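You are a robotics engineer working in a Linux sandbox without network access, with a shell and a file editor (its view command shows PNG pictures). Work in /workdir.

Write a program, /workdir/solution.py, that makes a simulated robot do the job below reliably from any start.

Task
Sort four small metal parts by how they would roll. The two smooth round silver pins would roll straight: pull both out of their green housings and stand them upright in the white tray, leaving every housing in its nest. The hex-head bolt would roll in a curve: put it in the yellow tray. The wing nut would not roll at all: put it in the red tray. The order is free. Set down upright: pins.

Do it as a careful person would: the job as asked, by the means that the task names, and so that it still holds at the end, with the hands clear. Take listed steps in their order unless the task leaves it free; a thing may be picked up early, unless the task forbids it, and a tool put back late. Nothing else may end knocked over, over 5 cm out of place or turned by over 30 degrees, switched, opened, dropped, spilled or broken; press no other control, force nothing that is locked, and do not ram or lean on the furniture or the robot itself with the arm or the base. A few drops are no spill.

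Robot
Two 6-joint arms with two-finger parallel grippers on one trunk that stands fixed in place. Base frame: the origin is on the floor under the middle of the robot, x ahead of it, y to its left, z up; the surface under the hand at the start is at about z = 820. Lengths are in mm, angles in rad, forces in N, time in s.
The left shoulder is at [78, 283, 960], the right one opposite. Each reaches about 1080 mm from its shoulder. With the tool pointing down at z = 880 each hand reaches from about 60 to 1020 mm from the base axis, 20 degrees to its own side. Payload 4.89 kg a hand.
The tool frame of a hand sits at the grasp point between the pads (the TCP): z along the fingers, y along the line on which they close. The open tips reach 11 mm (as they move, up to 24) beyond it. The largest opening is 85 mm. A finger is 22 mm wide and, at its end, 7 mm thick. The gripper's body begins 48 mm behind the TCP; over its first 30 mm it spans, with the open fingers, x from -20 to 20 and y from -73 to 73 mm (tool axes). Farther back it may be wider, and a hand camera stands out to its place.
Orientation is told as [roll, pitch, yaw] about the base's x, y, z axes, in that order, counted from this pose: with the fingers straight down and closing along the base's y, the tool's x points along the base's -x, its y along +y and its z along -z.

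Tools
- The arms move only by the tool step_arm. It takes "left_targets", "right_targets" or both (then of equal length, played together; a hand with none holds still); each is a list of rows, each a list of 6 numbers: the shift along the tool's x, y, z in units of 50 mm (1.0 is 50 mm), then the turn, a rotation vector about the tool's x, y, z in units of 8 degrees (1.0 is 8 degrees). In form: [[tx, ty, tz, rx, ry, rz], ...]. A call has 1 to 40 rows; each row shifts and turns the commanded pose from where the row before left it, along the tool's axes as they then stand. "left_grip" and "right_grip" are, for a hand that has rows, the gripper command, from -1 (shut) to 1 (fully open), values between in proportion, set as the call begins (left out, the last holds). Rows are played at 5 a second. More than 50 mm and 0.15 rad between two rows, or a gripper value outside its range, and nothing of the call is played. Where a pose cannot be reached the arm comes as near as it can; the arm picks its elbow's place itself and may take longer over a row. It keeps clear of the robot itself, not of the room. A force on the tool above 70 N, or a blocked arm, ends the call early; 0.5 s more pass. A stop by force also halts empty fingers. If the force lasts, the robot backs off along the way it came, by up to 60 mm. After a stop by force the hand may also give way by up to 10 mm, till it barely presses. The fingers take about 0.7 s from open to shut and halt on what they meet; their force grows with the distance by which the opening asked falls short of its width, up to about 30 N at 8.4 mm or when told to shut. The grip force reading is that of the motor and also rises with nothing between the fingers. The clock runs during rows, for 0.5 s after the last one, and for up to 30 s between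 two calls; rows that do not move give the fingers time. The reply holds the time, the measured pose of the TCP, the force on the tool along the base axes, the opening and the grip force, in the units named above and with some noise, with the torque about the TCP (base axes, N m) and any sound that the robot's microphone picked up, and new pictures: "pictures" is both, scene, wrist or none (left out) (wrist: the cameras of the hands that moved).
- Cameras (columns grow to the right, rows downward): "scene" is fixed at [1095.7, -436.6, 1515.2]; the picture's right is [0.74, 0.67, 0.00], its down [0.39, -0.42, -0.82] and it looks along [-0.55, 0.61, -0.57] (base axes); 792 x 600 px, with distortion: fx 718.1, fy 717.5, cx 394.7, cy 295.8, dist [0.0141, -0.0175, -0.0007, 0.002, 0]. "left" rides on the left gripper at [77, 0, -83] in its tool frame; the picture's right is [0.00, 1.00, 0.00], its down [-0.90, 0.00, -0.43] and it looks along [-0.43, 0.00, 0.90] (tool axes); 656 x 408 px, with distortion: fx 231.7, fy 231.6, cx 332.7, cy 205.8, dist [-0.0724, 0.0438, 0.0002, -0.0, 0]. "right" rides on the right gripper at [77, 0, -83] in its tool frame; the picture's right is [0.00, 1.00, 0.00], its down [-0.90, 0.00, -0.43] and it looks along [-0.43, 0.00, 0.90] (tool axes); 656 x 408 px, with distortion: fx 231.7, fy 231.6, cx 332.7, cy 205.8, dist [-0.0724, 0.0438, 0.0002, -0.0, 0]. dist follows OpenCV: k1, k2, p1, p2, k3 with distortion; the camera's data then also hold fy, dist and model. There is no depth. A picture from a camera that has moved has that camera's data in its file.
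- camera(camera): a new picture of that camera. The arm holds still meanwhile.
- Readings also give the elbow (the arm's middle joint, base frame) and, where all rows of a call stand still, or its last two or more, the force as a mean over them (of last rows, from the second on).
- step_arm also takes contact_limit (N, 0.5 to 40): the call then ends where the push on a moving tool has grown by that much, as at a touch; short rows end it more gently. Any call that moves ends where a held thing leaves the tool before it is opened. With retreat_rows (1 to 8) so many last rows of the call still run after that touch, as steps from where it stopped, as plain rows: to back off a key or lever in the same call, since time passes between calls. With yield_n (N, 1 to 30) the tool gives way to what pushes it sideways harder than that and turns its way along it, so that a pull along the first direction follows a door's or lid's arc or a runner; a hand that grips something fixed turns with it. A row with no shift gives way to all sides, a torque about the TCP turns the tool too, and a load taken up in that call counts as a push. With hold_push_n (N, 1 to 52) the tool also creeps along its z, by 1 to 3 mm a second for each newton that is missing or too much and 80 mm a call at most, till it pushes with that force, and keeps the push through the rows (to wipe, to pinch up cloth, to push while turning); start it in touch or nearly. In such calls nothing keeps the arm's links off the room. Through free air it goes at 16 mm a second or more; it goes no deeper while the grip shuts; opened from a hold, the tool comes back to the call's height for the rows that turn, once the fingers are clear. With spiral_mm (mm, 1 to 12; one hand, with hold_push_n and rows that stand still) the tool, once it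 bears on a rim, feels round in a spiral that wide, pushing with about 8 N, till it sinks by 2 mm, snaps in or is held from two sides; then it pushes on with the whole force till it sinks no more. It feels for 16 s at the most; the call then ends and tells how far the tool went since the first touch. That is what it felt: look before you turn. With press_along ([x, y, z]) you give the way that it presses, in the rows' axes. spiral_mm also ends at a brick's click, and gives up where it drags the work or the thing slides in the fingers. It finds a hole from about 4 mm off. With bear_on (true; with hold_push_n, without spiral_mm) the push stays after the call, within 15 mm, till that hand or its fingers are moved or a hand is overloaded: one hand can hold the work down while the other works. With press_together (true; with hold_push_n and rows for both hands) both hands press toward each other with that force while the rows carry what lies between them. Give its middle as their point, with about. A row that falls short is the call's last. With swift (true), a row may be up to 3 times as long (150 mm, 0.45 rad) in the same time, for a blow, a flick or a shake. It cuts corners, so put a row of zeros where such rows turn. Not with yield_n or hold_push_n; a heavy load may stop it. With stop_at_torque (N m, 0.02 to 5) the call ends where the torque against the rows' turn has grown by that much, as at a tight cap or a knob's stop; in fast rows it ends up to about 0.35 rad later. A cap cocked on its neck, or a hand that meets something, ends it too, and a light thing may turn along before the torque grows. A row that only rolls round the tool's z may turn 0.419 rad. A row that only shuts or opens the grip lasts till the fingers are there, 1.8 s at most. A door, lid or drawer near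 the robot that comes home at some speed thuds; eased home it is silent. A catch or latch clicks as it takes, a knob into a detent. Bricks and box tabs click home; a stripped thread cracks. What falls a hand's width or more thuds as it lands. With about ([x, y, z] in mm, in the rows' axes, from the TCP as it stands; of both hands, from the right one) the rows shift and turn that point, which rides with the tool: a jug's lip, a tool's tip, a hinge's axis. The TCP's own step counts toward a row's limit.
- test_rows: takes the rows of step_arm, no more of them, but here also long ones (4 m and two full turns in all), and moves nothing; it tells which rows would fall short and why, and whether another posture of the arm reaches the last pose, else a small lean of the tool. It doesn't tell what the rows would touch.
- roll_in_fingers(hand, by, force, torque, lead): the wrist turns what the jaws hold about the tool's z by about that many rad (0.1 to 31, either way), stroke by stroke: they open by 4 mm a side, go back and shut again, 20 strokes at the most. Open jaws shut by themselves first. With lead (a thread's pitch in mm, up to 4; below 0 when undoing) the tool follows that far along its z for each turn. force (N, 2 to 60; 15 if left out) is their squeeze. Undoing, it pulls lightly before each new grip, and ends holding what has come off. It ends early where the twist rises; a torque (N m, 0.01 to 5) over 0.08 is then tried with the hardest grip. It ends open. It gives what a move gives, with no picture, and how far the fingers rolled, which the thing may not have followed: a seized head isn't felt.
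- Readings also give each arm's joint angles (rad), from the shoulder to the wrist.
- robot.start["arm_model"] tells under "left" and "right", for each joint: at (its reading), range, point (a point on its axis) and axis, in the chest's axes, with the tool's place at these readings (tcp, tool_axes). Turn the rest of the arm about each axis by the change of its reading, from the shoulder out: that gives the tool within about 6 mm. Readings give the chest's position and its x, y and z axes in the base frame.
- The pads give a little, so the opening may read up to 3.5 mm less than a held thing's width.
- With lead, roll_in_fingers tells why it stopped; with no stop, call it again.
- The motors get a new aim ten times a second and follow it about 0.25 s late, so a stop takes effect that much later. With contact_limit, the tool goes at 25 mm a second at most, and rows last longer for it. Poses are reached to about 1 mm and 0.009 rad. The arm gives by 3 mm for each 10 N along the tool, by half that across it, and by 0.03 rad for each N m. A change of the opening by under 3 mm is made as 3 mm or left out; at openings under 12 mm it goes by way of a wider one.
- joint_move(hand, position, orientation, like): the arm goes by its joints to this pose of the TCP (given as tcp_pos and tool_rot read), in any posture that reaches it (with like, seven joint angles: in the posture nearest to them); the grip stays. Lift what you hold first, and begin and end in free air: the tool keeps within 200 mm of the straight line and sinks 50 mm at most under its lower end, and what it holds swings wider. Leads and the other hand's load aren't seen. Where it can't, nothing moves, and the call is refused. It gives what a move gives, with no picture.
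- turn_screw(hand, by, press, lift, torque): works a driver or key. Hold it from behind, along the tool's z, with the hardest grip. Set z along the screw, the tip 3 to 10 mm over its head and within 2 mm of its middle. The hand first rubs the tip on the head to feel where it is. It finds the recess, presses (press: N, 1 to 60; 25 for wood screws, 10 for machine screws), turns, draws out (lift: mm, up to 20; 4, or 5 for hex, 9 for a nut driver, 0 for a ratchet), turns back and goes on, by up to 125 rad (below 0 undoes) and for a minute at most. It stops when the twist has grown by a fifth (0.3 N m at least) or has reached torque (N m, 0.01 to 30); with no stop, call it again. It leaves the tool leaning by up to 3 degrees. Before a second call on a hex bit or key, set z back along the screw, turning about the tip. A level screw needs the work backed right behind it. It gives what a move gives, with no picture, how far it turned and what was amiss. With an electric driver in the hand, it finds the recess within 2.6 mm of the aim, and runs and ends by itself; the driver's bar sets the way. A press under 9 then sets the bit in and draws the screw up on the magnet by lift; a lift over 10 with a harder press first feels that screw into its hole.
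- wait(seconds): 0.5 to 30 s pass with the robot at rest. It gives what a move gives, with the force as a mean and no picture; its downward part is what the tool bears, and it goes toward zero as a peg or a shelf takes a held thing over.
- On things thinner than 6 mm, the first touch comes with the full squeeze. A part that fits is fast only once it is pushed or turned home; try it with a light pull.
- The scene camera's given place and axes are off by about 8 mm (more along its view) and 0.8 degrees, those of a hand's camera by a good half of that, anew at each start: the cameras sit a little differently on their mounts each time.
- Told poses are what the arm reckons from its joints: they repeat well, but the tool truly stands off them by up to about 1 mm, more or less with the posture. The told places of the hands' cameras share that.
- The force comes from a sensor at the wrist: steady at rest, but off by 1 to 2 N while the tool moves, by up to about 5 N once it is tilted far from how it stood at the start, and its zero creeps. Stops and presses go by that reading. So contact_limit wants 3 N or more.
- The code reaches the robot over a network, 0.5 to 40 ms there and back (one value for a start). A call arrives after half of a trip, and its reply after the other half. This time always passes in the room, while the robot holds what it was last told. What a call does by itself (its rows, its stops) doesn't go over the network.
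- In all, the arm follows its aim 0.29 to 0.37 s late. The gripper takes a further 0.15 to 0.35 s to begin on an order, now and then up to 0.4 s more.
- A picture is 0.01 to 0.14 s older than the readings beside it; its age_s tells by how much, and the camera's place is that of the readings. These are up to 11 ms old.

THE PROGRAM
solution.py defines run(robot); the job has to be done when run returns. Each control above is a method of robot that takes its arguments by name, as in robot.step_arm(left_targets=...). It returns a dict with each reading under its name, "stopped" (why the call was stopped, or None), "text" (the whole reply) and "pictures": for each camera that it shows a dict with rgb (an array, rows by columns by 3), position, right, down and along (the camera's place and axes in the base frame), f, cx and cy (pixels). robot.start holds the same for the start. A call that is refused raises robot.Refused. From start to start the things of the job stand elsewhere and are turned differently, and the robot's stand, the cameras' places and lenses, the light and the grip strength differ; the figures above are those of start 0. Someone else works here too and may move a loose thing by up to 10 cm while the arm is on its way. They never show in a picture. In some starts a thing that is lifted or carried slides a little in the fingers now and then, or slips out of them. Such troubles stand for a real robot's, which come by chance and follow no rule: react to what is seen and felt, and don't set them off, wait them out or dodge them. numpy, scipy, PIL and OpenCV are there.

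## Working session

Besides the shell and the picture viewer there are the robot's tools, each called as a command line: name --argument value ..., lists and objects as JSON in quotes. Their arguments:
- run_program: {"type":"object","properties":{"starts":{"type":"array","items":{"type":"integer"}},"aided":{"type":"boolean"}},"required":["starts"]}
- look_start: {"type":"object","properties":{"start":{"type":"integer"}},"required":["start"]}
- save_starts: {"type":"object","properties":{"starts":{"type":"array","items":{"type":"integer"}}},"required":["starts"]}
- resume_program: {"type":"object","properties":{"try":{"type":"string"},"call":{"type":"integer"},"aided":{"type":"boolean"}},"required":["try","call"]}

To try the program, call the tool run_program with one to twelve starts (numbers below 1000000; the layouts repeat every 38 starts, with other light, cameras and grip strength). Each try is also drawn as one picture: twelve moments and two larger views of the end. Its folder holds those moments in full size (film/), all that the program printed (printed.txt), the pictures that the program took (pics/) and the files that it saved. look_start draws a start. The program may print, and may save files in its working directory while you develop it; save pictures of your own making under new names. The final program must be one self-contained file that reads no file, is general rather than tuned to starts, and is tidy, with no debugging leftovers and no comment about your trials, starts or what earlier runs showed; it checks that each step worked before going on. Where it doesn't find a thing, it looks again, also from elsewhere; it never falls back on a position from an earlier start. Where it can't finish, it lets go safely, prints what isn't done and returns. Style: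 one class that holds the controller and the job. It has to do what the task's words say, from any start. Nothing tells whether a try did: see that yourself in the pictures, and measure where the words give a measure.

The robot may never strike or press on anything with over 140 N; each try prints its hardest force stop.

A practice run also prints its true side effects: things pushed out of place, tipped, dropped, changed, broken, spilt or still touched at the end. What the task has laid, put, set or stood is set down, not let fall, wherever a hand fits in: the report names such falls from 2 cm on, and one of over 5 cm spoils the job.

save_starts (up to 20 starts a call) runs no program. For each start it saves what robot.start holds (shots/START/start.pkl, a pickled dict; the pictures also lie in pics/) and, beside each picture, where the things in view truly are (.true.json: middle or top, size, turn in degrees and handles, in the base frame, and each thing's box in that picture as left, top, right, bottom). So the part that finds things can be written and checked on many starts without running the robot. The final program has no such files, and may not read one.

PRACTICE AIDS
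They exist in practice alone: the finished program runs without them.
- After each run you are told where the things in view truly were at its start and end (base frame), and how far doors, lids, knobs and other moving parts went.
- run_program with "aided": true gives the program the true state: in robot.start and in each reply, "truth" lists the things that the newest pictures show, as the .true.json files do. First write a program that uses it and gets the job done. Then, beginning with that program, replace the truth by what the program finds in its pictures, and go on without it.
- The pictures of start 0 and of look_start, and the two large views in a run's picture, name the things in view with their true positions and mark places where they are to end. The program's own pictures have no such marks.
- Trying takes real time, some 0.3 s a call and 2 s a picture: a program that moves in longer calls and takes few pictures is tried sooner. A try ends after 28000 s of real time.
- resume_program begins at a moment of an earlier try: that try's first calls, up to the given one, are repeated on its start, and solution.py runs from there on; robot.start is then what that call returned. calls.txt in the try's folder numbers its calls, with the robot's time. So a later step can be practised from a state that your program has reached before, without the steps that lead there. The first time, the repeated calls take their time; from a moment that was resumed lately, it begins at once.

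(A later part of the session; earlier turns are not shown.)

run_program --starts '[4033,4034]' --aided true

```text
start 4033: the program ran to its end; ended at 57 s after 22 calls; force stops 0; side effects: none; picture: runs/040_start4033/film.png
truly, at the start (base frame, mm): short aluminium pin middle [871.0, 129.0, 911.0], turned -90.0 degrees; pass tray top [590.0, 5.0, 822.0], turned -90.0 degrees; short aluminium pin middle [972.0, 129.0, 911.0], turned -90.0 degrees; bolt middle [377.0, 175.0, 829.0], turned 121.0 degrees; hold tray middle [590.0, 145.0, 837.0], turned -90.0 degrees; wing nut middle [335.0, -12.0, 830.0], turned -131.0 degrees; reject tray middle [553.0, -141.0, 837.0], turned -93.0 degrees; inspect button middle [555.0, 262.0, 880.0], slid to -0.0 (shut 0.0, open 4.0); recipe dial middle [555.0, 317.0, 880.0], turned to -45.0 degrees (shut -45.0, open 45.0); beacon switch middle [555.0, 372.0, 880.0], turned to 90.0 degrees (shut 0.0, open 90.0); camera switch middle [555.0, 425.0, 880.0], turned to 90.0 degrees (shut 0.0, open 90.0); pin block middle [585.0, -275.0, 832.0], turned 0.0 degrees; bearing housing middle [772.0, -136.0, 898.0], turned -91.0 degrees; bearing housing middle [772.0, -218.0, 898.0], turned -90.0 degrees; laptop power plug middle [540.0, -397.0, 865.0], turned 90.0 degrees; bearing housing middle [772.0, 129.0, 897.0], turned -91.0 degrees
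truly, at the end (base frame, mm): short aluminium pin middle [871.0, 129.0, 911.0], turned -90.0 degrees; pass tray top [590.0, 5.0, 822.0], turned -90.0 degrees; short aluminium pin middle [972.0, 129.0, 911.0], turned -90.0 degrees; bolt middle [377.0, 175.0, 829.0], turned 121.0 degrees; hold tray middle [609.0, 145.0, 837.0], turned -90.0 degrees; wing nut middle [335.0, -12.0, 830.0], turned -131.0 degrees; reject tray middle [578.0, -142.0, 837.0], turned -92.0 degrees; pass tray middle [590.0, 5.0, 837.0], turned -90.0 degrees; bearing housing middle [772.0, 48.0, 897.0], turned -90.0 degrees; bearing housing middle [772.0, -31.0, 897.0], turned -90.0 degrees; bearing housing middle [772.0, 129.0, 897.0], turned -91.0 degrees; inspect button middle [555.0, 262.0, 880.0], slid to -0.0 (shut 0.0, open 4.0); bearing housing middle [772.0, -136.0, 898.0], turned -91.0 degrees; camera data plug middle [540.0, -483.0, 877.0], turned 90.0 degrees; recipe dial middle [555.0, 317.0, 880.0], turned to -45.0 degrees (shut -45.0, open 45.0); laptop power plug middle [540.0, -397.0, 865.0], turned 90.0 degrees
truly, parts that move: inspect button slides from 0 (shut) to 4 (open) mm: -0 at the start, -0 to -0 on the way, -0 at the end; recipe dial turns from -45 (shut) to 45 (open) degrees: -45 at the start, -45 to -45 on the way, -45 at the end; beacon switch turns from 0 (shut) to 90 (open) degrees: 90 at the start, 90 to 90 on the way, 90 at the end; camera switch turns from 0 (shut) to 90 (open) degrees: 90 at the start, 90 to 90 on the way, 90 at the end

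start 4034: the program ran to its end; ended at 57 s after 22 calls; force stops 0; side effects: none; picture: runs/040_start4034/film.png
truly, at the start (base frame, mm): short aluminium pin middle [871.0, 129.0, 911.0], turned -90.0 degrees; pass tray top [590.0, 5.0, 822.0], turned -90.0 degrees; short aluminium pin middle [972.0, 129.0, 911.0], turned -90.0 degrees; bolt middle [370.0, 57.0, 829.0], turned 88.0 degrees; hold tray middle [608.0, 167.0, 839.0], turned -90.0 degrees; wing nut middle [430.0, -103.0, 830.0], turned 19.0 degrees; reject tray middle [590.0, -135.0, 837.0], turned -90.0 degrees; inspect button middle [555.0, 262.0, 880.0], slid to -0.0 (shut 0.0, open 4.0); recipe dial middle [555.0, 317.0, 880.0], turned to -45.0 degrees (shut -45.0, open 45.0); beacon switch middle [555.0, 372.0, 880.0], turned to 90.0 degrees (shut 0.0, open 90.0); camera switch middle [555.0, 425.0, 880.0], turned to 90.0 degrees (shut 0.0, open 90.0); laptop power plug middle [540.0, -397.0, 865.0], turned 90.0 degrees; pin block middle [585.0, -275.0, 832.0], turned 0.0 degrees; bearing housing middle [772.0, -218.0, 898.0], turned -90.0 degrees; bearing housing middle [772.0, -136.0, 898.0], turned -91.0 degrees; bearing housing middle [772.0, -298.0, 898.0], turned -90.0 degrees
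truly, at the end (base frame, mm): short aluminium pin middle [871.0, 129.0, 911.0], turned -90.0 degrees; pass tray top [590.0, 5.0, 822.0], turned -90.0 degrees; short aluminium pin middle [972.0, 129.0, 911.0], turned -90.0 degrees; bolt middle [370.0, 57.0, 829.0], turned 88.0 degrees; hold tray middle [617.0, 168.0, 839.0], turned -90.0 degrees; wing nut middle [430.0, -103.0, 830.0], turned 19.0 degrees; reject tray middle [611.0, -135.0, 837.0], turned -90.0 degrees; pass tray middle [590.0, 5.0, 837.0], turned -90.0 degrees; bearing housing middle [772.0, 48.0, 897.0], turned -90.0 degrees; bearing housing middle [772.0, -31.0, 897.0], turned -90.0 degrees; bearing housing middle [772.0, 129.0, 897.0], turned -91.0 degrees; inspect button middle [555.0, 262.0, 880.0], slid to -0.0 (shut 0.0, open 4.0); bearing housing middle [772.0, -136.0, 898.0], turned -91.0 degrees; camera data plug middle [540.0, -483.0, 877.0], turned 90.0 degrees; recipe dial middle [555.0, 317.0, 880.0], turned to -45.0 degrees (shut -45.0, open 45.0); laptop power plug middle [540.0, -397.0, 865.0], turned 90.0 degrees
truly, parts that move: inspect button slides from 0 (shut) to 4 (open) mm: -0 at the start, -0 to -0 on the way, -0 at the end; recipe dial turns from -45 (shut) to 45 (open) degrees: -45 at the start, -45 to -45 on the way, -45 at the end; beacon switch turns from 0 (shut) to 90 (open) degrees: 90 at the start, 90 to 90 on the way, 90 at the end; camera switch turns from 0 (shut) to 90 (open) degrees: 90 at the start, 90 to 90 on the way, 90 at the end
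```

```bash
cd /workdir && cp main_v5.py solution.py; grep -h '^X\| feel ' runs/040_*/log.txt | sed 's/  */ /g' | cut -c1-150
```

```text
t29 feel [ 555. -140.7 869. ] [ 0. -0. -3.] err [-0.3 0. 0.6] F [0.1, -0.3, -0.1] gap 40.3 0.0 
t34 feel [ 657.6 -145.3 869.6] [ 0. -0. -3.] err [-0.1 -0.4 -0.6] F [-0.5, -0.3, 0.1] gap 40.3 0.0 
X red [ 555. -140.7 -0. ] [25. -1. -0.]
t49 feel [591.5 143.1 869. ] [0. 0. 0.] err [ 0.1 -0.5 0.4] F [0.0, 0.0, -0.4] gap 40.3 0.1 
t54 feel [688.8 143. 869.4] [0. 0. 0.] err [ 0.4 1. -0.6] F [-0.4, 0.1, 0.3] gap 40.3 0.0 
X yellow [591.5 143.1 0. ] [20. -0. 0.]
t29 feel [ 588. -135.1 869. ] [ 0. 0. -0.] err [0.3 0.2 0.2] F [-0.9, 0.1, 0.2] gap 39.6 0.1 
t34 feel [ 691.3 -134.9 869.2] [-0. 0. -0.] err [0. 0.2 0.1] F [-1.0, -0.1, 0.4] gap 39.9 0.0 
X red [ 588. -135.1 -0. ] [20. 2. 2.]
t49 feel [606. 165.3 869. ] [ 0. 0. -0.] err [ 0.7 -0.3 0.5] F [-1.0, 0.1, 0.1] gap 40.5 0.0 
t54 feel [696.4 164.7 869.5] [ 0. 0. -0.] err [ 0.2 0.6 -0.3] F [-0.5, 0.1, -0.4] gap 40.5 0.0 
X yellow [606. 165.3 -0. ] [ 8. 0. -1.]
```

```bash
cd /workdir && cp main.py main_v6.py && cp main_v6.py solution.py && awk 'length>120' solution.py; python3 -m pyflakes solution.py 2>/dev/null; wc -l solution.py; sed -n '/^def part_grasps/,/^def pin_grasps/p' solution.py; sed -n '/def take_part/,/def is_sorted/p' solution.py | head -22
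```

```text
1224 solution.py
def part_grasps(pose, length, floor):
    """Ways to take a part from above, across it or end to end, each with a cost.

    A grasp's balls fill the way of the closing fingers and the part once gripped, which may graze a wall.
    """
    def grasp(along, across, turn, opening, cost, endwise):
        width, spread = length if endwise else 10.0, np.linspace(-0.5, 0.5, 15)
        height = tip_reach(width) + 2
        tcp = place(np.array([[along, across, floor + height]]), pose)[0, 0]
        axes = tool_axes(yaw=pose[2] + turn - endwise * np.copysign(np.pi / 2, pose[2]))
        balls = [*map(hand_balls, np.linspace(width, opening, 6)), [(0, y, 0, 0) for y in opening * spread]]
        if not endwise:
            balls.append([(along + x, 0, 0, -6) for x in length * spread])
        return SimpleNamespace(tcp=tcp, axes=axes, height=height, opening=opening, endwise=endwise, shift=along,
                               balls=np.vstack(balls), cost=cost + (abs(along) + abs(across)) / 10 + 2 * abs(turn))

    for across in (0, -4, 4, -8, 8):
        for along, turn, opening in product(np.linspace(-1, 1, 7) * length / 3, (0, -0.4, 0.4), (PART_OPENING, 27.0)):
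            if abs(across) + 11 * abs(turn) + 9 < opening / 2:
                yield grasp(along, across, turn, opening, (PART_OPENING - opening) / 20, False)
        for turn in np.linspace(-0.68, 0.68, 9):
            overhang = max(abs(across) + abs(turn) * length / 2 - 11, 0)
            yield grasp(0.0, across, turn, length + 15, 1.6 + overhang / 3, True)


def pin_grasps(pin):
    def take_part(self, name, pose):
        """Grip a part in the way that leaves the fingers room; gives that grasp."""
        def room(grasp):
            return min(5.0, *self.clearance(grasp.balls, [(grasp.tcp + 3 * UP, grasp.axes)]))

        pose = self.hover_over(name, pose)
        grasps = part_grasps(pose, np.mean(PARTS[name].lengths), TRAY_FLOOR_Z if self.tray_under(pose) else TABLE_Z)
        grasp = max((grasp for grasp in grasps if room(grasp) > -1.5), default=None,
                    key=lambda grasp: room(grasp) - grasp.cost - self.distrust(grasp))
        if grasp is None:
            raise LookupError(f"the fingers cannot get at the {name}")
        self.move(at(grasp.tcp, 885), grasp.axes, opening=grasp.opening)
        self.misses.append((grasp.tcp, grasp.axes[:, 1]))
        if self.feel(grasp.tcp) > 4:
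            raise RuntimeError("a finger landed on something")
        self.grip()
        self.misses.pop()
        return grasp

    def sort_part(self, name):
        """Carry a part low over the open table, come at its own tray from the front, and set it down inside."""
        colour, pose = PARTS[name].tray, self.find_part(name)
```

run_program --starts '[4045,4048,4049,4051,4052,4053,4054,4056,4059,4060,4062,4093]'

```text
start 4045: the program ran to its end; ended at 202 s after 134 calls; force stops 0; side effects: none; picture: runs/041_start4045/film.png
truly, at the start (base frame, mm): short aluminium pin middle [871.0, 129.0, 911.0], turned -90.0 degrees; pass tray top [590.0, 5.0, 822.0], turned -90.0 degrees; short aluminium pin middle [972.0, 129.0, 911.0], turned -90.0 degrees; bolt middle [341.0, 220.0, 829.0], turned 37.0 degrees; hold tray middle [590.0, 145.0, 837.0], turned -90.0 degrees; wing nut middle [313.0, -111.0, 830.0], turned -142.0 degrees; reject tray middle [590.0, -135.0, 837.0], turned -90.0 degrees; recipe dial middle [555.0, 317.0, 880.0], turned to -45.0 degrees (shut -45.0, open 45.0); beacon switch middle [555.0, 372.0, 880.0], turned to 90.0 degrees (shut 0.0, open 90.0); inspect button middle [555.0, 262.0, 880.0], slid to -0.0 (shut 0.0, open 4.0); camera switch middle [555.0, 425.0, 880.0], turned to 90.0 degrees (shut 0.0, open 90.0); pin block middle [585.0, -275.0, 832.0], turned 0.0 degrees; laptop power plug middle [540.0, -397.0, 865.0], turned 90.0 degrees; bearing housing middle [772.0, -218.0, 898.0], turned -90.0 degrees; bearing housing middle [772.0, -136.0, 898.0], turned -91.0 degrees; bearing housing middle [772.0, -298.0, 898.0], turned -90.0 degrees
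truly, at the end (base frame, mm): short aluminium pin middle [546.0, 4.0, 848.0], turned -90.0 degrees; pass tray top [590.0, 5.0, 822.0], turned -90.0 degrees; short aluminium pin middle [627.0, 4.0, 848.0], turned -90.0 degrees; bolt middle [589.0, 142.0, 833.0], turned 89.0 degrees; hold tray middle [590.0, 145.0, 837.0], turned -90.0 degrees; wing nut middle [586.0, -134.0, 834.0], turned 180.0 degrees; reject tray middle [590.0, -135.0, 837.0], turned -90.0 degrees; bearing housing middle [772.0, -31.0, 897.0], turned -90.0 degrees; bearing housing middle [871.0, -32.0, 897.0], turned -90.0 degrees; bearing housing middle [772.0, -136.0, 898.0], turned -91.0 degrees; bearing housing middle [871.0, -136.0, 898.0], turned -90.0 degrees; bearing housing middle [772.0, 48.0, 897.0], turned -90.0 degrees; bearing housing middle [871.0, 49.0, 897.0], turned -90.0 degrees; bearing housing middle [772.0, -218.0, 898.0], turned -90.0 degrees; bearing housing middle [972.0, -31.0, 897.0], turned -90.0 degrees; bearing housing middle [871.0, -218.0, 898.0], turned -90.0 degrees
truly, parts that move: recipe dial turns from -45 (shut) to 45 (open) degrees: -45 at the start, -45 to -45 on the way, -45 at the end; beacon switch turns from 0 (shut) to 90 (open) degrees: 90 at the start, 90 to 90 on the way, 90 at the end; inspect button slides from 0 (shut) to 4 (open) mm: -0 at the start, -0 to -0 on the way, -0 at the end; camera switch turns from 0 (shut) to 90 (open) degrees: 90 at the start, 90 to 90 on the way, 90 at the end
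done

start 4048: the program ran to its end; ended at 210 s after 136 calls; force stops 0; side effects: none; picture: runs/041_start4048/film.png
truly, at the start (base frame, mm): short aluminium pin middle [871.0, 79.0, 911.0], turned -90.0 degrees; pass tray top [590.0, -45.0, 822.0], turned -90.0 degrees; short aluminium pin middle [972.0, 79.0, 911.0], turned -90.0 degrees; bolt middle [308.0, 65.0, 829.0], turned -28.0 degrees; hold tray middle [590.0, 95.0, 837.0], turned -90.0 degrees; wing nut middle [391.0, -112.0, 830.0], turned -38.0 degrees; reject tray middle [590.0, -185.0, 837.0], turned -90.0 degrees; recipe dial middle [555.0, 267.0, 880.0], turned to -45.0 degrees (shut -45.0, open 45.0); beacon switch middle [555.0, 322.0, 880.0], turned to 90.0 degrees (shut 0.0, open 90.0); inspect button middle [555.0, 212.0, 880.0], slid to -0.0 (shut 0.0, open 4.0); camera switch middle [555.0, 375.0, 880.0], turned to 90.0 degrees (shut 0.0, open 90.0); laptop power plug middle [540.0, -447.0, 865.0], turned 90.0 degrees; pin block middle [585.0, -325.0, 832.0], turned 0.0 degrees; bearing housing middle [772.0, 79.0, 897.0], turned -91.0 degrees; bearing housing middle [772.0, -268.0, 898.0], turned -90.0 degrees; bearing housing middle [772.0, -186.0, 898.0], turned -91.0 degrees
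truly, at the end (base frame, mm): short aluminium pin middle [547.0, -44.0, 848.0], turned -90.0 degrees; pass tray top [590.0, -45.0, 822.0], turned -90.0 degrees; short aluminium pin middle [627.0, -44.0, 848.0], turned -91.0 degrees; bolt middle [589.0, 96.0, 833.0], turned -91.0 degrees; hold tray middle [590.0, 95.0, 837.0], turned -90.0 degrees; wing nut middle [586.0, -183.0, 834.0], turned -1.0 degrees; reject tray middle [590.0, -185.0, 837.0], turned -90.0 degrees; bearing housing middle [772.0, -81.0, 897.0], turned -90.0 degrees; bearing housing middle [871.0, -82.0, 897.0], turned -90.0 degrees; bearing housing middle [772.0, -186.0, 898.0], turned -91.0 degrees; bearing housing middle [871.0, -186.0, 898.0], turned -90.0 degrees; bearing housing middle [772.0, -2.0, 897.0], turned -90.0 degrees; bearing housing middle [871.0, -1.0, 897.0], turned -90.0 degrees; bearing housing middle [772.0, -268.0, 898.0], turned -90.0 degrees; bearing housing middle [972.0, -81.0, 897.0], turned -90.0 degrees; bearing housing middle [871.0, -268.0, 898.0], turned -90.0 degrees
truly, parts that move: recipe dial turns from -45 (shut) to 45 (open) degrees: -45 at the start, -45 to -45 on the way, -45 at the end; beacon switch turns from 0 (shut) to 90 (open) degrees: 90 at the start, 90 to 90 on the way, 90 at the end; inspect button slides from 0 (shut) to 4 (open) mm: -0 at the start, -0 to -0 on the way, -0 at the end; camera switch turns from 0 (shut) to 90 (open) degrees: 90 at the start, 90 to 90 on the way, 90 at the end
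done

start 4049: the program ran to its end; ended at 286 s after 177 calls; force stops 0; side effects: none; picture: runs/041_start4049/film.png
truly, at the start (base frame, mm): short aluminium pin middle [871.0, 179.0, 911.0], turned -90.0 degrees; pass tray top [590.0, 55.0, 822.0], turned -90.0 degrees; short aluminium pin middle [972.0, 179.0, 911.0], turned -90.0 degrees; bolt middle [246.0, 193.0, 829.0], turned -112.0 degrees; hold tray middle [590.0, 195.0, 837.0], turned -90.0 degrees; wing nut middle [405.0, 5.0, 830.0], turned 1.0 degrees; reject tray middle [590.0, -85.0, 837.0], turned -90.0 degrees; beacon switch middle [555.0, 422.0, 880.0], turned to 90.0 degrees (shut 0.0, open 90.0); recipe dial middle [555.0, 367.0, 880.0], turned to -45.0 degrees (shut -45.0, open 45.0); camera switch middle [555.0, 475.0, 880.0], turned to 90.0 degrees (shut 0.0, open 90.0); inspect button middle [555.0, 312.0, 880.0], slid to -0.0 (shut 0.0, open 4.0); pin block middle [585.0, -225.0, 832.0], turned 0.0 degrees; bearing housing middle [772.0, -168.0, 898.0], turned -90.0 degrees; laptop power plug middle [540.0, -347.0, 865.0], turned 90.0 degrees; bearing housing middle [772.0, -86.0, 898.0], turned -91.0 degrees; bearing housing middle [772.0, -248.0, 898.0], turned -90.0 degrees
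truly, at the end (base frame, mm): short aluminium pin middle [548.0, 53.0, 848.0], turned -92.0 degrees; pass tray top [590.0, 55.0, 822.0], turned -90.0 degrees; short aluminium pin middle [631.0, 55.0, 848.0], turned -93.0 degrees; bolt middle [590.0, 187.0, 829.0], turned -89.0 degrees; hold tray middle [590.0, 195.0, 837.0], turned -90.0 degrees; wing nut middle [589.0, -81.0, 835.0], turned -23.0 degrees; reject tray middle [590.0, -85.0, 837.0], turned -90.0 degrees; bearing housing middle [772.0, 19.0, 897.0], turned -90.0 degrees; bearing housing middle [871.0, 19.0, 897.0], turned -90.0 degrees; bearing housing middle [772.0, -86.0, 898.0], turned -91.0 degrees; bearing housing middle [871.0, -86.0, 898.0], turned -90.0 degrees; bearing housing middle [772.0, 99.0, 897.0], turned -90.0 degrees; bearing housing middle [871.0, 99.0, 897.0], turned -90.0 degrees; bearing housing middle [772.0, -168.0, 898.0], turned -90.0 degrees; bearing housing middle [871.0, -168.0, 898.0], turned -90.0 degrees; bearing housing middle [972.0, 19.0, 897.0], turned -90.0 degrees
truly, parts that move: beacon switch turns from 0 (shut) to 90 (open) degrees: 90 at the start, 90 to 90 on the way, 90 at the end; recipe dial turns from -45 (shut) to 45 (open) degrees: -45 at the start, -45 to -45 on the way, -45 at the end; camera switch turns from 0 (shut) to 90 (open) degrees: 90 at the start, 90 to 90 on the way, 90 at the end; inspect button slides from 0 (shut) to 4 (open) mm: -0 at the start, -0 to -0 on the way, -0 at the end
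wing nut: the fingers are empty
wing nut: the fingers are empty
bolt: the fingers are empty
done

start 4051: the program ran to its end; ended at 211 s after 139 calls; force stops 0; side effects: none; picture: runs/041_start4051/film.png
truly, at the start (base frame, mm): short aluminium pin middle [871.0, 129.0, 911.0], turned -90.0 degrees; pass tray top [590.0, 5.0, 822.0], turned -90.0 degrees; short aluminium pin middle [972.0, 129.0, 911.0], turned -90.0 degrees; bolt middle [343.0, 37.0, 829.0], turned 159.0 degrees; hold tray middle [590.0, 145.0, 837.0], turned -90.0 degrees; wing nut middle [344.0, -59.0, 830.0], turned -46.0 degrees; reject tray middle [590.0, -135.0, 837.0], turned -90.0 degrees; inspect button middle [555.0, 262.0, 880.0], slid to -0.0 (shut 0.0, open 4.0); recipe dial middle [555.0, 317.0, 880.0], turned to -45.0 degrees (shut -45.0, open 45.0); pin block middle [585.0, -275.0, 832.0], turned 0.0 degrees; beacon switch middle [555.0, 372.0, 880.0], turned to 90.0 degrees (shut 0.0, open 90.0); laptop power plug middle [540.0, -397.0, 865.0], turned 90.0 degrees; bearing housing middle [772.0, -218.0, 898.0], turned -90.0 degrees; bearing housing middle [772.0, -136.0, 898.0], turned -91.0 degrees; camera switch middle [555.0, 425.0, 880.0], turned to 90.0 degrees (shut 0.0, open 90.0); bearing housing middle [772.0, -298.0, 898.0], turned -90.0 degrees
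truly, at the end (base frame, mm): short aluminium pin middle [546.0, 5.0, 848.0], turned -90.0 degrees; pass tray top [590.0, 5.0, 822.0], turned -90.0 degrees; short aluminium pin middle [627.0, 6.0, 848.0], turned -90.0 degrees; bolt middle [590.0, 152.0, 833.0], turned 89.0 degrees; hold tray middle [590.0, 145.0, 837.0], turned -90.0 degrees; wing nut middle [588.0, -132.0, 834.0], turned 1.0 degrees; reject tray middle [590.0, -135.0, 837.0], turned -90.0 degrees; bearing housing middle [772.0, -31.0, 897.0], turned -90.0 degrees; bearing housing middle [871.0, -32.0, 897.0], turned -90.0 degrees; bearing housing middle [772.0, -136.0, 898.0], turned -91.0 degrees; bearing housing middle [871.0, -136.0, 898.0], turned -90.0 degrees; bearing housing middle [772.0, 48.0, 897.0], turned -90.0 degrees; bearing housing middle [871.0, 49.0, 897.0], turned -90.0 degrees; bearing housing middle [772.0, -218.0, 898.0], turned -90.0 degrees; bearing housing middle [972.0, -31.0, 897.0], turned -90.0 degrees; bearing housing middle [871.0, -218.0, 898.0], turned -90.0 degrees
truly, parts that move: inspect button slides from 0 (shut) to 4 (open) mm: -0 at the start, -0 to -0 on the way, -0 at the end; recipe dial turns from -45 (shut) to 45 (open) degrees: -45 at the start, -45 to -45 on the way, -45 at the end; beacon switch turns from 0 (shut) to 90 (open) degrees: 90 at the start, 90 to 90 on the way, 90 at the end; camera switch turns from 0 (shut) to 90 (open) degrees: 90 at the start, 90 to 90 on the way, 90 at the end
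done

start 4052: the program ran to its end; ended at 207 s after 135 calls; force stops 0; side effects: none; picture: runs/041_start4052/film.png
truly, at the start (base frame, mm): short aluminium pin middle [871.0, 179.0, 911.0], turned -90.0 degrees; pass tray top [590.0, 55.0, 822.0], turned -90.0 degrees; short aluminium pin middle [972.0, 179.0, 911.0], turned -90.0 degrees; bolt middle [255.0, -49.0, 829.0], turned -60.0 degrees; hold tray middle [590.0, 195.0, 837.0], turned -90.0 degrees; wing nut middle [350.0, -51.0, 830.0], turned 2.0 degrees; reject tray middle [590.0, -85.0, 837.0], turned -90.0 degrees; inspect button middle [555.0, 312.0, 880.0], slid to -0.0 (shut 0.0, open 4.0); recipe dial middle [555.0, 367.0, 880.0], turned to -45.0 degrees (shut -45.0, open 45.0); beacon switch middle [555.0, 422.0, 880.0], turned to 90.0 degrees (shut 0.0, open 90.0); pin block middle [585.0, -225.0, 832.0], turned 0.0 degrees; camera switch middle [555.0, 475.0, 880.0], turned to 90.0 degrees (shut 0.0, open 90.0); bearing housing middle [772.0, -168.0, 898.0], turned -90.0 degrees; laptop power plug middle [540.0, -347.0, 865.0], turned 90.0 degrees; bearing housing middle [772.0, -86.0, 898.0], turned -91.0 degrees; bearing housing middle [772.0, -248.0, 898.0], turned -90.0 degrees
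truly, at the end (base frame, mm): short aluminium pin middle [550.0, 57.0, 848.0], turned -91.0 degrees; pass tray top [590.0, 55.0, 822.0], turned -90.0 degrees; short aluminium pin middle [630.0, 56.0, 848.0], turned -90.0 degrees; bolt middle [590.0, 196.0, 833.0], turned -91.0 degrees; hold tray middle [590.0, 195.0, 837.0], turned -90.0 degrees; wing nut middle [589.0, -83.0, 834.0], turned 0.0 degrees; reject tray middle [590.0, -85.0, 837.0], turned -90.0 degrees; bearing housing middle [772.0, 19.0, 897.0], turned -90.0 degrees; bearing housing middle [871.0, 19.0, 897.0], turned -90.0 degrees; bearing housing middle [772.0, -86.0, 898.0], turned -91.0 degrees; bearing housing middle [871.0, -86.0, 898.0], turned -90.0 degrees; bearing housing middle [772.0, 99.0, 897.0], turned -90.0 degrees; bearing housing middle [871.0, 99.0, 897.0], turned -90.0 degrees; bearing housing middle [772.0, -168.0, 898.0], turned -90.0 degrees; bearing housing middle [871.0, -168.0, 898.0], turned -90.0 degrees; bearing housing middle [972.0, 19.0, 897.0], turned -90.0 degrees
truly, parts that move: inspect button slides from 0 (shut) to 4 (open) mm: -0 at the start, -0 to -0 on the way, -0 at the end; recipe dial turns from -45 (shut) to 45 (open) degrees: -45 at the start, -45 to -45 on the way, -45 at the end; beacon switch turns from 0 (shut) to 90 (open) degrees: 90 at the start, 90 to 90 on the way, 90 at the end; camera switch turns from 0 (shut) to 90 (open) degrees: 90 at the start, 90 to 90 on the way, 90 at the end
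done

start 4053: the program ran to its end; ended at 200 s after 132 calls; force stops 0; side effects: none; picture: runs/041_start4053/film.png
truly, at the start (base frame, mm): short aluminium pin middle [871.0, 179.0, 911.0], turned -90.0 degrees; pass tray top [590.0, 55.0, 822.0], turned -90.0 degrees; short aluminium pin middle [972.0, 179.0, 911.0], turned -90.0 degrees; bolt middle [251.0, 66.0, 829.0], turned 117.0 degrees; hold tray middle [590.0, 195.0, 837.0], turned -90.0 degrees; wing nut middle [376.0, 25.0, 830.0], turned 141.0 degrees; reject tray middle [590.0, -85.0, 837.0], turned -90.0 degrees; inspect button middle [555.0, 312.0, 880.0], slid to -0.0 (shut 0.0, open 4.0); recipe dial middle [555.0, 367.0, 880.0], turned to -45.0 degrees (shut -45.0, open 45.0); beacon switch middle [555.0, 422.0, 880.0], turned to 90.0 degrees (shut 0.0, open 90.0); camera switch middle [555.0, 475.0, 880.0], turned to 90.0 degrees (shut 0.0, open 90.0); bearing housing middle [772.0, 179.0, 897.0], turned -91.0 degrees; pin block middle [585.0, -225.0, 832.0], turned 0.0 degrees; bearing housing middle [772.0, 99.0, 897.0], turned -90.0 degrees; laptop power plug middle [540.0, -347.0, 865.0], turned 90.0 degrees; pass tray middle [590.0, 55.0, 837.0], turned -90.0 degrees
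truly, at the end (base frame, mm): short aluminium pin middle [548.0, 55.0, 848.0], turned -91.0 degrees; pass tray top [590.0, 55.0, 822.0], turned -90.0 degrees; short aluminium pin middle [629.0, 53.0, 848.0], turned -90.0 degrees; bolt middle [591.0, 199.0, 833.0], turned 89.0 degrees; hold tray middle [590.0, 195.0, 837.0], turned -90.0 degrees; wing nut middle [586.0, -86.0, 834.0], turned -180.0 degrees; reject tray middle [590.0, -85.0, 837.0], turned -90.0 degrees; bearing housing middle [772.0, 19.0, 897.0], turned -90.0 degrees; bearing housing middle [871.0, 19.0, 897.0], turned -90.0 degrees; bearing housing middle [772.0, -86.0, 898.0], turned -91.0 degrees; bearing housing middle [871.0, -86.0, 898.0], turned -90.0 degrees; bearing housing middle [772.0, 99.0, 897.0], turned -90.0 degrees; bearing housing middle [871.0, 99.0, 897.0], turned -90.0 degrees; bearing housing middle [772.0, -168.0, 898.0], turned -90.0 degrees; bearing housing middle [972.0, 19.0, 897.0], turned -90.0 degrees; bearing housing middle [871.0, -168.0, 898.0], turned -90.0 degrees
truly, parts that move: inspect button slides from 0 (shut) to 4 (open) mm: -0 at the start, -0 to -0 on the way, -0 at the end; recipe dial turns from -45 (shut) to 45 (open) degrees: -45 at the start, -45 to -45 on the way, -45 at the end; beacon switch turns from 0 (shut) to 90 (open) degrees: 90 at the start, 90 to 90 on the way, 90 at the end; camera switch turns from 0 (shut) to 90 (open) degrees: 90 at the start, 90 to 90 on the way, 90 at the end
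done

start 4054: the program ran to its end; ended at 199 s after 132 calls; force stops 0; side effects: none; picture: runs/041_start4054/film.png
truly, at the start (base frame, mm): short aluminium pin middle [871.0, 79.0, 911.0], turned -90.0 degrees; pass tray top [590.0, -45.0, 822.0], turned -90.0 degrees; short aluminium pin middle [972.0, 79.0, 911.0], turned -90.0 degrees; bolt middle [343.0, -115.0, 829.0], turned -87.0 degrees; hold tray middle [590.0, 95.0, 837.0], turned -90.0 degrees; wing nut middle [414.0, -83.0, 830.0], turned -31.0 degrees; reject tray middle [590.0, -185.0, 837.0], turned -90.0 degrees; inspect button middle [555.0, 212.0, 880.0], slid to -0.0 (shut 0.0, open 4.0); recipe dial middle [555.0, 267.0, 880.0], turned to -45.0 degrees (shut -45.0, open 45.0); laptop power plug middle [540.0, -447.0, 865.0], turned 90.0 degrees; bearing housing middle [772.0, -348.0, 898.0], turned -90.0 degrees; beacon switch middle [555.0, 322.0, 880.0], turned to 90.0 degrees (shut 0.0, open 90.0); bearing housing middle [772.0, -268.0, 898.0], turned -90.0 degrees; pin block middle [585.0, -325.0, 832.0], turned 0.0 degrees; camera switch middle [555.0, 375.0, 880.0], turned to 90.0 degrees (shut 0.0, open 90.0); bearing housing middle [772.0, -186.0, 898.0], turned -91.0 degrees
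truly, at the end (base frame, mm): short aluminium pin middle [549.0, -47.0, 848.0], turned -91.0 degrees; pass tray top [590.0, -45.0, 822.0], turned -90.0 degrees; short aluminium pin middle [629.0, -47.0, 848.0], turned -91.0 degrees; bolt middle [590.0, 93.0, 833.0], turned -91.0 degrees; hold tray middle [590.0, 95.0, 837.0], turned -90.0 degrees; wing nut middle [589.0, -186.0, 834.0], turned 1.0 degrees; reject tray middle [590.0, -185.0, 837.0], turned -90.0 degrees; bearing housing middle [772.0, -81.0, 897.0], turned -90.0 degrees; bearing housing middle [871.0, -82.0, 897.0], turned -90.0 degrees; bearing housing middle [772.0, -186.0, 898.0], turned -91.0 degrees; bearing housing middle [871.0, -186.0, 898.0], turned -90.0 degrees; bearing housing middle [772.0, -2.0, 897.0], turned -90.0 degrees; bearing housing middle [871.0, -1.0, 897.0], turned -90.0 degrees; bearing housing middle [772.0, -268.0, 898.0], turned -90.0 degrees; bearing housing middle [871.0, -268.0, 898.0], turned -90.0 degrees; bearing housing middle [972.0, -81.0, 897.0], turned -90.0 degrees
truly, parts that move: inspect button slides from 0 (shut) to 4 (open) mm: -0 at the start, -0 to -0 on the way, -0 at the end; recipe dial turns from -45 (shut) to 45 (open) degrees: -45 at the start, -45 to -45 on the way, -45 at the end; beacon switch turns from 0 (shut) to 90 (open) degrees: 90 at the start, 90 to 90 on the way, 90 at the end; camera switch turns from 0 (shut) to 90 (open) degrees: 90 at the start, 90 to 90 on the way, 90 at the end
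done

start 4056: the program ran to its end; ended at 204 s after 133 calls; force stops 0; side effects: none; picture: runs/041_start4056/film.png
truly, at the start (base frame, mm): short aluminium pin middle [871.0, 129.0, 911.0], turned -90.0 degrees; pass tray top [590.0, 5.0, 822.0], turned -90.0 degrees; short aluminium pin middle [972.0, 129.0, 911.0], turned -90.0 degrees; bolt middle [296.0, 186.0, 829.0], turned 171.0 degrees; hold tray middle [590.0, 145.0, 837.0], turned -90.0 degrees; wing nut middle [345.0, -99.0, 830.0], turned 110.0 degrees; reject tray middle [590.0, -135.0, 837.0], turned -90.0 degrees; inspect button middle [555.0, 262.0, 880.0], slid to -0.0 (shut 0.0, open 4.0); recipe dial middle [555.0, 317.0, 880.0], turned to -45.0 degrees (shut -45.0, open 45.0); pin block middle [585.0, -275.0, 832.0], turned 0.0 degrees; bearing housing middle [772.0, -218.0, 898.0], turned -90.0 degrees; bearing housing middle [772.0, -136.0, 898.0], turned -91.0 degrees; beacon switch middle [555.0, 372.0, 880.0], turned to 90.0 degrees (shut 0.0, open 90.0); bearing housing middle [772.0, -298.0, 898.0], turned -90.0 degrees; laptop power plug middle [540.0, -397.0, 865.0], turned 90.0 degrees; bearing housing middle [772.0, -31.0, 897.0], turned -90.0 degrees
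truly, at the end (base frame, mm): short aluminium pin middle [548.0, 4.0, 848.0], turned -90.0 degrees; pass tray top [590.0, 5.0, 822.0], turned -90.0 degrees; short aluminium pin middle [629.0, 4.0, 848.0], turned -90.0 degrees; bolt middle [591.0, 148.0, 833.0], turned 89.0 degrees; hold tray middle [590.0, 145.0, 837.0], turned -90.0 degrees; wing nut middle [589.0, -135.0, 834.0], turned -180.0 degrees; reject tray middle [590.0, -135.0, 837.0], turned -90.0 degrees; bearing housing middle [772.0, -31.0, 897.0], turned -90.0 degrees; bearing housing middle [871.0, -32.0, 897.0], turned -90.0 degrees; bearing housing middle [772.0, -136.0, 898.0], turned -91.0 degrees; bearing housing middle [871.0, -136.0, 898.0], turned -90.0 degrees; bearing housing middle [772.0, 48.0, 897.0], turned -90.0 degrees; bearing housing middle [871.0, 49.0, 897.0], turned -90.0 degrees; bearing housing middle [772.0, -218.0, 898.0], turned -90.0 degrees; bearing housing middle [871.0, -218.0, 898.0], turned -90.0 degrees; bearing housing middle [972.0, -31.0, 897.0], turned -90.0 degrees
truly, parts that move: inspect button slides from 0 (shut) to 4 (open) mm: -0 at the start, -0 to -0 on the way, -0 at the end; recipe dial turns from -45 (shut) to 45 (open) degrees: -45 at the start, -45 to -45 on the way, -45 at the end; beacon switch turns from 0 (shut) to 90 (open) degrees: 90 at the start, 90 to 90 on the way, 90 at the end; camera switch turns from 0 (shut) to 90 (open) degrees: 90 at the start, 90 to 90 on the way, 90 at the end
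done

start 4059: the program ran to its end; ended at 301 s after 182 calls; force stops 0; side effects: none; picture: runs/041_start4059/film.png
truly, at the start (base frame, mm): short aluminium pin middle [871.0, 129.0, 911.0], turned -90.0 degrees; pass tray top [590.0, 5.0, 822.0], turned -90.0 degrees; short aluminium pin middle [972.0, 129.0, 911.0], turned -90.0 degrees; bolt middle [259.0, -34.0, 829.0], turned 69.0 degrees; hold tray middle [590.0, 145.0, 837.0], turned -90.0 degrees; wing nut middle [409.0, -37.0, 830.0], turned -119.0 degrees; reject tray middle [590.0, -135.0, 837.0], turned -90.0 degrees; inspect button middle [555.0, 262.0, 880.0], slid to -0.0 (shut 0.0, open 4.0); recipe dial middle [555.0, 317.0, 880.0], turned to -45.0 degrees (shut -45.0, open 45.0); beacon switch middle [555.0, 372.0, 880.0], turned to 90.0 degrees (shut 0.0, open 90.0); camera switch middle [555.0, 425.0, 880.0], turned to 90.0 degrees (shut 0.0, open 90.0); laptop power plug middle [540.0, -397.0, 865.0], turned 90.0 degrees; pin block middle [585.0, -275.0, 832.0], turned 0.0 degrees; bearing housing middle [772.0, -218.0, 898.0], turned -90.0 degrees; bearing housing middle [772.0, -136.0, 898.0], turned -91.0 degrees; bearing housing middle [772.0, -298.0, 898.0], turned -90.0 degrees
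truly, at the end (base frame, mm): short aluminium pin middle [546.0, 5.0, 848.0], turned -92.0 degrees; pass tray top [590.0, 5.0, 822.0], turned -90.0 degrees; short aluminium pin middle [629.0, 7.0, 848.0], turned -98.0 degrees; bolt middle [588.0, 145.0, 833.0], turned 89.0 degrees; hold tray middle [590.0, 145.0, 837.0], turned -90.0 degrees; wing nut middle [586.0, -133.0, 834.0], turned 180.0 degrees; reject tray middle [590.0, -135.0, 837.0], turned -90.0 degrees; bearing housing middle [772.0, -31.0, 897.0], turned -90.0 degrees; bearing housing middle [871.0, -32.0, 897.0], turned -90.0 degrees; bearing housing middle [772.0, -136.0, 898.0], turned -91.0 degrees; bearing housing middle [871.0, -136.0, 898.0], turned -90.0 degrees; bearing housing middle [772.0, 48.0, 897.0], turned -90.0 degrees; bearing housing middle [871.0, 49.0, 897.0], turned -90.0 degrees; bearing housing middle [772.0, -218.0, 898.0], turned -90.0 degrees; bearing housing middle [972.0, -31.0, 897.0], turned -90.0 degrees; bearing housing middle [871.0, -218.0, 898.0], turned -90.0 degrees
truly, parts that move: inspect button slides from 0 (shut) to 4 (open) mm: -0 at the start, -0 to -0 on the way, -0 at the end; recipe dial turns from -45 (shut) to 45 (open) degrees: -45 at the start, -45 to -45 on the way, -45 at the end; beacon switch turns from 0 (shut) to 90 (open) degrees: 90 at the start, 90 to 90 on the way, 90 at the end; camera switch turns from 0 (shut) to 90 (open) degrees: 90 at the start, 90 to 90 on the way, 90 at the end
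pins: the fingers are empty
done

start 4060: the program ran to its end; ended at 196 s after 132 calls; force stops 0; side effects: none; picture: runs/041_start4060/film.png
truly, at the start (base frame, mm): short aluminium pin middle [871.0, 129.0, 911.0], turned -90.0 degrees; pass tray top [590.0, 5.0, 822.0], turned -90.0 degrees; short aluminium pin middle [972.0, 129.0, 911.0], turned -90.0 degrees; bolt middle [437.0, 262.0, 829.0], turned -47.0 degrees; hold tray middle [590.0, 145.0, 837.0], turned -90.0 degrees; wing nut middle [385.0, -29.0, 830.0], turned -24.0 degrees; reject tray middle [590.0, -135.0, 837.0], turned -90.0 degrees; recipe dial middle [555.0, 317.0, 880.0], turned to -45.0 degrees (shut -45.0, open 45.0); inspect button middle [555.0, 262.0, 880.0], slid to -0.0 (shut 0.0, open 4.0); beacon switch middle [555.0, 372.0, 880.0], turned to 90.0 degrees (shut 0.0, open 90.0); camera switch middle [555.0, 425.0, 880.0], turned to 90.0 degrees (shut 0.0, open 90.0); bearing housing middle [772.0, 129.0, 897.0], turned -91.0 degrees; bearing housing middle [906.0, 374.0, 891.0], turned -85.0 degrees; bearing housing middle [871.0, 129.0, 897.0], turned -90.0 degrees; bearing housing middle [772.0, 48.0, 897.0], turned -90.0 degrees; bearing housing middle [871.0, 49.0, 897.0], turned -90.0 degrees
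truly, at the end (base frame, mm): short aluminium pin middle [549.0, 5.0, 848.0], turned -90.0 degrees; pass tray top [590.0, 5.0, 822.0], turned -90.0 degrees; short aluminium pin middle [629.0, 3.0, 848.0], turned -90.0 degrees; bolt middle [591.0, 151.0, 833.0], turned -91.0 degrees; hold tray middle [590.0, 145.0, 837.0], turned -90.0 degrees; wing nut middle [590.0, -134.0, 834.0], turned -1.0 degrees; reject tray middle [590.0, -135.0, 837.0], turned -90.0 degrees; bearing housing middle [772.0, -31.0, 897.0], turned -90.0 degrees; bearing housing middle [871.0, -32.0, 897.0], turned -90.0 degrees; bearing housing middle [772.0, -136.0, 898.0], turned -91.0 degrees; bearing housing middle [871.0, -136.0, 898.0], turned -90.0 degrees; bearing housing middle [772.0, 48.0, 897.0], turned -90.0 degrees; bearing housing middle [871.0, 49.0, 897.0], turned -90.0 degrees; bearing housing middle [772.0, -218.0, 898.0], turned -90.0 degrees; bearing housing middle [871.0, -218.0, 898.0], turned -90.0 degrees; bearing housing middle [972.0, -31.0, 897.0], turned -90.0 degrees
truly, parts that move: recipe dial turns from -45 (shut) to 45 (open) degrees: -45 at the start, -45 to -45 on the way, -45 at the end; inspect button slides from 0 (shut) to 4 (open) mm: -0 at the start, -0 to -0 on the way, -0 at the end; beacon switch turns from 0 (shut) to 90 (open) degrees: 90 at the start, 90 to 90 on the way, 90 at the end; camera switch turns from 0 (shut) to 90 (open) degrees: 90 at the start, 90 to 90 on the way, 90 at the end
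done

start 4062: the program ran to its end; ended at 204 s after 135 calls; force stops 0; side effects: none; picture: runs/041_start4062/film.png
truly, at the start (base frame, mm): short aluminium pin middle [871.0, 129.0, 911.0], turned -90.0 degrees; pass tray top [590.0, 5.0, 822.0], turned -90.0 degrees; short aluminium pin middle [972.0, 129.0, 911.0], turned -90.0 degrees; bolt middle [327.0, 27.0, 829.0], turned -13.0 degrees; hold tray middle [590.0, 145.0, 837.0], turned -90.0 degrees; wing nut middle [324.0, -59.0, 830.0], turned -98.0 degrees; reject tray middle [590.0, -135.0, 837.0], turned -90.0 degrees; inspect button middle [555.0, 262.0, 880.0], slid to -0.0 (shut 0.0, open 4.0); recipe dial middle [555.0, 317.0, 880.0], turned to -45.0 degrees (shut -45.0, open 45.0); beacon switch middle [555.0, 372.0, 880.0], turned to 90.0 degrees (shut 0.0, open 90.0); laptop power plug middle [540.0, -397.0, 865.0], turned 90.0 degrees; camera switch middle [555.0, 425.0, 880.0], turned to 90.0 degrees (shut 0.0, open 90.0); bearing housing middle [772.0, 129.0, 897.0], turned -91.0 degrees; pin block middle [585.0, -275.0, 832.0], turned 0.0 degrees; pass tray middle [590.0, 5.0, 837.0], turned -90.0 degrees; bearing housing middle [772.0, 48.0, 897.0], turned -90.0 degrees
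truly, at the end (base frame, mm): short aluminium pin middle [543.0, 4.0, 848.0], turned -90.0 degrees; pass tray top [590.0, 5.0, 822.0], turned -90.0 degrees; short aluminium pin middle [624.0, 3.0, 848.0], turned -90.0 degrees; bolt middle [587.0, 143.0, 833.0], turned -91.0 degrees; hold tray middle [590.0, 145.0, 837.0], turned -90.0 degrees; wing nut middle [584.0, -134.0, 834.0], turned -179.0 degrees; reject tray middle [590.0, -135.0, 837.0], turned -90.0 degrees; bearing housing middle [772.0, -31.0, 897.0], turned -90.0 degrees; bearing housing middle [871.0, -32.0, 897.0], turned -90.0 degrees; bearing housing middle [772.0, -136.0, 898.0], turned -91.0 degrees; bearing housing middle [871.0, -136.0, 898.0], turned -90.0 degrees; bearing housing middle [772.0, 48.0, 897.0], turned -90.0 degrees; bearing housing middle [871.0, 49.0, 897.0], turned -90.0 degrees; bearing housing middle [772.0, -218.0, 898.0], turned -90.0 degrees; bearing housing middle [972.0, -31.0, 897.0], turned -90.0 degrees; bearing housing middle [871.0, -218.0, 898.0], turned -90.0 degrees
truly, parts that move: inspect button slides from 0 (shut) to 4 (open) mm: -0 at the start, -0 to -0 on the way, -0 at the end; recipe dial turns from -45 (shut) to 45 (open) degrees: -45 at the start, -45 to -45 on the way, -45 at the end; beacon switch turns from 0 (shut) to 90 (open) degrees: 90 at the start, 90 to 90 on the way, 90 at the end; camera switch turns from 0 (shut) to 90 (open) degrees: 90 at the start, 90 to 90 on the way, 90 at the end
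done

start 4093: the program ran to its end; ended at 213 s after 136 calls; force stops 0; side effects: none; picture: runs/041_start4093/film.png
truly, at the start (base frame, mm): short aluminium pin middle [871.0, 129.0, 911.0], turned -90.0 degrees; pass tray top [590.0, 5.0, 822.0], turned -90.0 degrees; short aluminium pin middle [972.0, 129.0, 911.0], turned -90.0 degrees; bolt middle [476.0, 318.0, 829.0], turned -19.0 degrees; hold tray middle [590.0, 145.0, 837.0], turned -90.0 degrees; wing nut middle [455.0, -34.0, 830.0], turned 157.0 degrees; reject tray middle [590.0, -135.0, 837.0], turned -90.0 degrees; inspect button middle [555.0, 262.0, 880.0], slid to -0.0 (shut 0.0, open 4.0); recipe dial middle [555.0, 317.0, 880.0], turned to -45.0 degrees (shut -45.0, open 45.0); beacon switch middle [555.0, 372.0, 880.0], turned to 90.0 degrees (shut 0.0, open 90.0); camera switch middle [555.0, 425.0, 880.0], turned to 90.0 degrees (shut 0.0, open 90.0); bearing housing middle [772.0, -136.0, 898.0], turned -91.0 degrees; pass tray middle [590.0, 5.0, 837.0], turned -90.0 degrees; bearing housing middle [772.0, -31.0, 897.0], turned -90.0 degrees; bearing housing middle [772.0, -218.0, 898.0], turned -90.0 degrees; pin block middle [585.0, -275.0, 832.0], turned 0.0 degrees
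truly, at the end (base frame, mm): short aluminium pin middle [546.0, 4.0, 848.0], turned -90.0 degrees; pass tray top [590.0, 5.0, 822.0], turned -90.0 degrees; short aluminium pin middle [627.0, 4.0, 848.0], turned -90.0 degrees; bolt middle [588.0, 144.0, 833.0], turned -91.0 degrees; hold tray middle [590.0, 145.0, 837.0], turned -90.0 degrees; wing nut middle [585.0, -133.0, 834.0], turned 179.0 degrees; reject tray middle [590.0, -135.0, 837.0], turned -90.0 degrees; bearing housing middle [772.0, -31.0, 897.0], turned -90.0 degrees; bearing housing middle [871.0, -31.0, 897.0], turned -90.0 degrees; bearing housing middle [772.0, -136.0, 898.0], turned -91.0 degrees; bearing housing middle [871.0, -136.0, 898.0], turned -90.0 degrees; bearing housing middle [772.0, 49.0, 897.0], turned -90.0 degrees; bearing housing middle [871.0, 49.0, 897.0], turned -90.0 degrees; bearing housing middle [772.0, -218.0, 898.0], turned -90.0 degrees; bearing housing middle [871.0, -218.0, 898.0], turned -90.0 degrees; bearing housing middle [972.0, -31.0, 897.0], turned -90.0 degrees
truly, parts that move: inspect button slides from 0 (shut) to 4 (open) mm: -0 at the start, -0 to -0 on the way, -0 at the end; recipe dial turns from -45 (shut) to 45 (open) degrees: -45 at the start, -45 to -45 on the way, -45 at the end; beacon switch turns from 0 (shut) to 90 (open) degrees: 90 at the start, 90 to 90 on the way, 90 at the end; camera switch turns from 0 (shut) to 90 (open) degrees: 90 at the start, 90 to 90 on the way, 90 at the end
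done
```

```bash
cd /workdir && cmp solution.py main_v6.py && echo same && wc -l solution.py && ls && ls -d */ | head -50
```

```text
same
1224 solution.py
base0.py
cache.pkl
ds.pkl
ds.py
ed1.py
ed10.py
ed11.py
ed12.py
ed13.py
ed14.py
ed15.py
ed2.py
ed3.py
ed4.py
ed5.py
ed6.py
ed7.py
ed8.py
ed9.py
edlib.py
fing.py
he.pkl
he.py
job_cock.py
job_dbg.py
job_drop.py
job_ease.py
job_flip.py
job_house.py
job_kick.py
job_lane.py
job_probe.py
job_r.py
job_wall.py
kin.py
lib.py
log.txt
m.png
main.py
main.res
mainB.py
mainB.res
main_v1.py
main_v2.py
main_v3.py
main_v4.py
main_v5.py
main_v5a.py
main_v6.py
mkds.py
mkparts.py
mont.py
parts.pkl
pics
runs
shots
show.py
slips.py
solution.py
start0
t1.py
t10.py
t11.py
t12.py
t13.py
t14.py
t15.py
t16.py
t17.py
t18.py
t19.py
t2.py
t20.py
t21.py
t22.py
t23.py
t24.py
t25.py
t3.py
t30.out
t30.py
t31.py
t32.py
t33.py
t4.py
t40.py
t41.py
t42.py
t43.py
t44.py
t45.py
t46.py
t5.py
t6.py
t7.py
t8.py
t9.py
tab.py
tail.py
v
vis.py
vis2.py
vis3.py
vis4.py
xs.sh
pics/
runs/
shots/
start0/
v/
```

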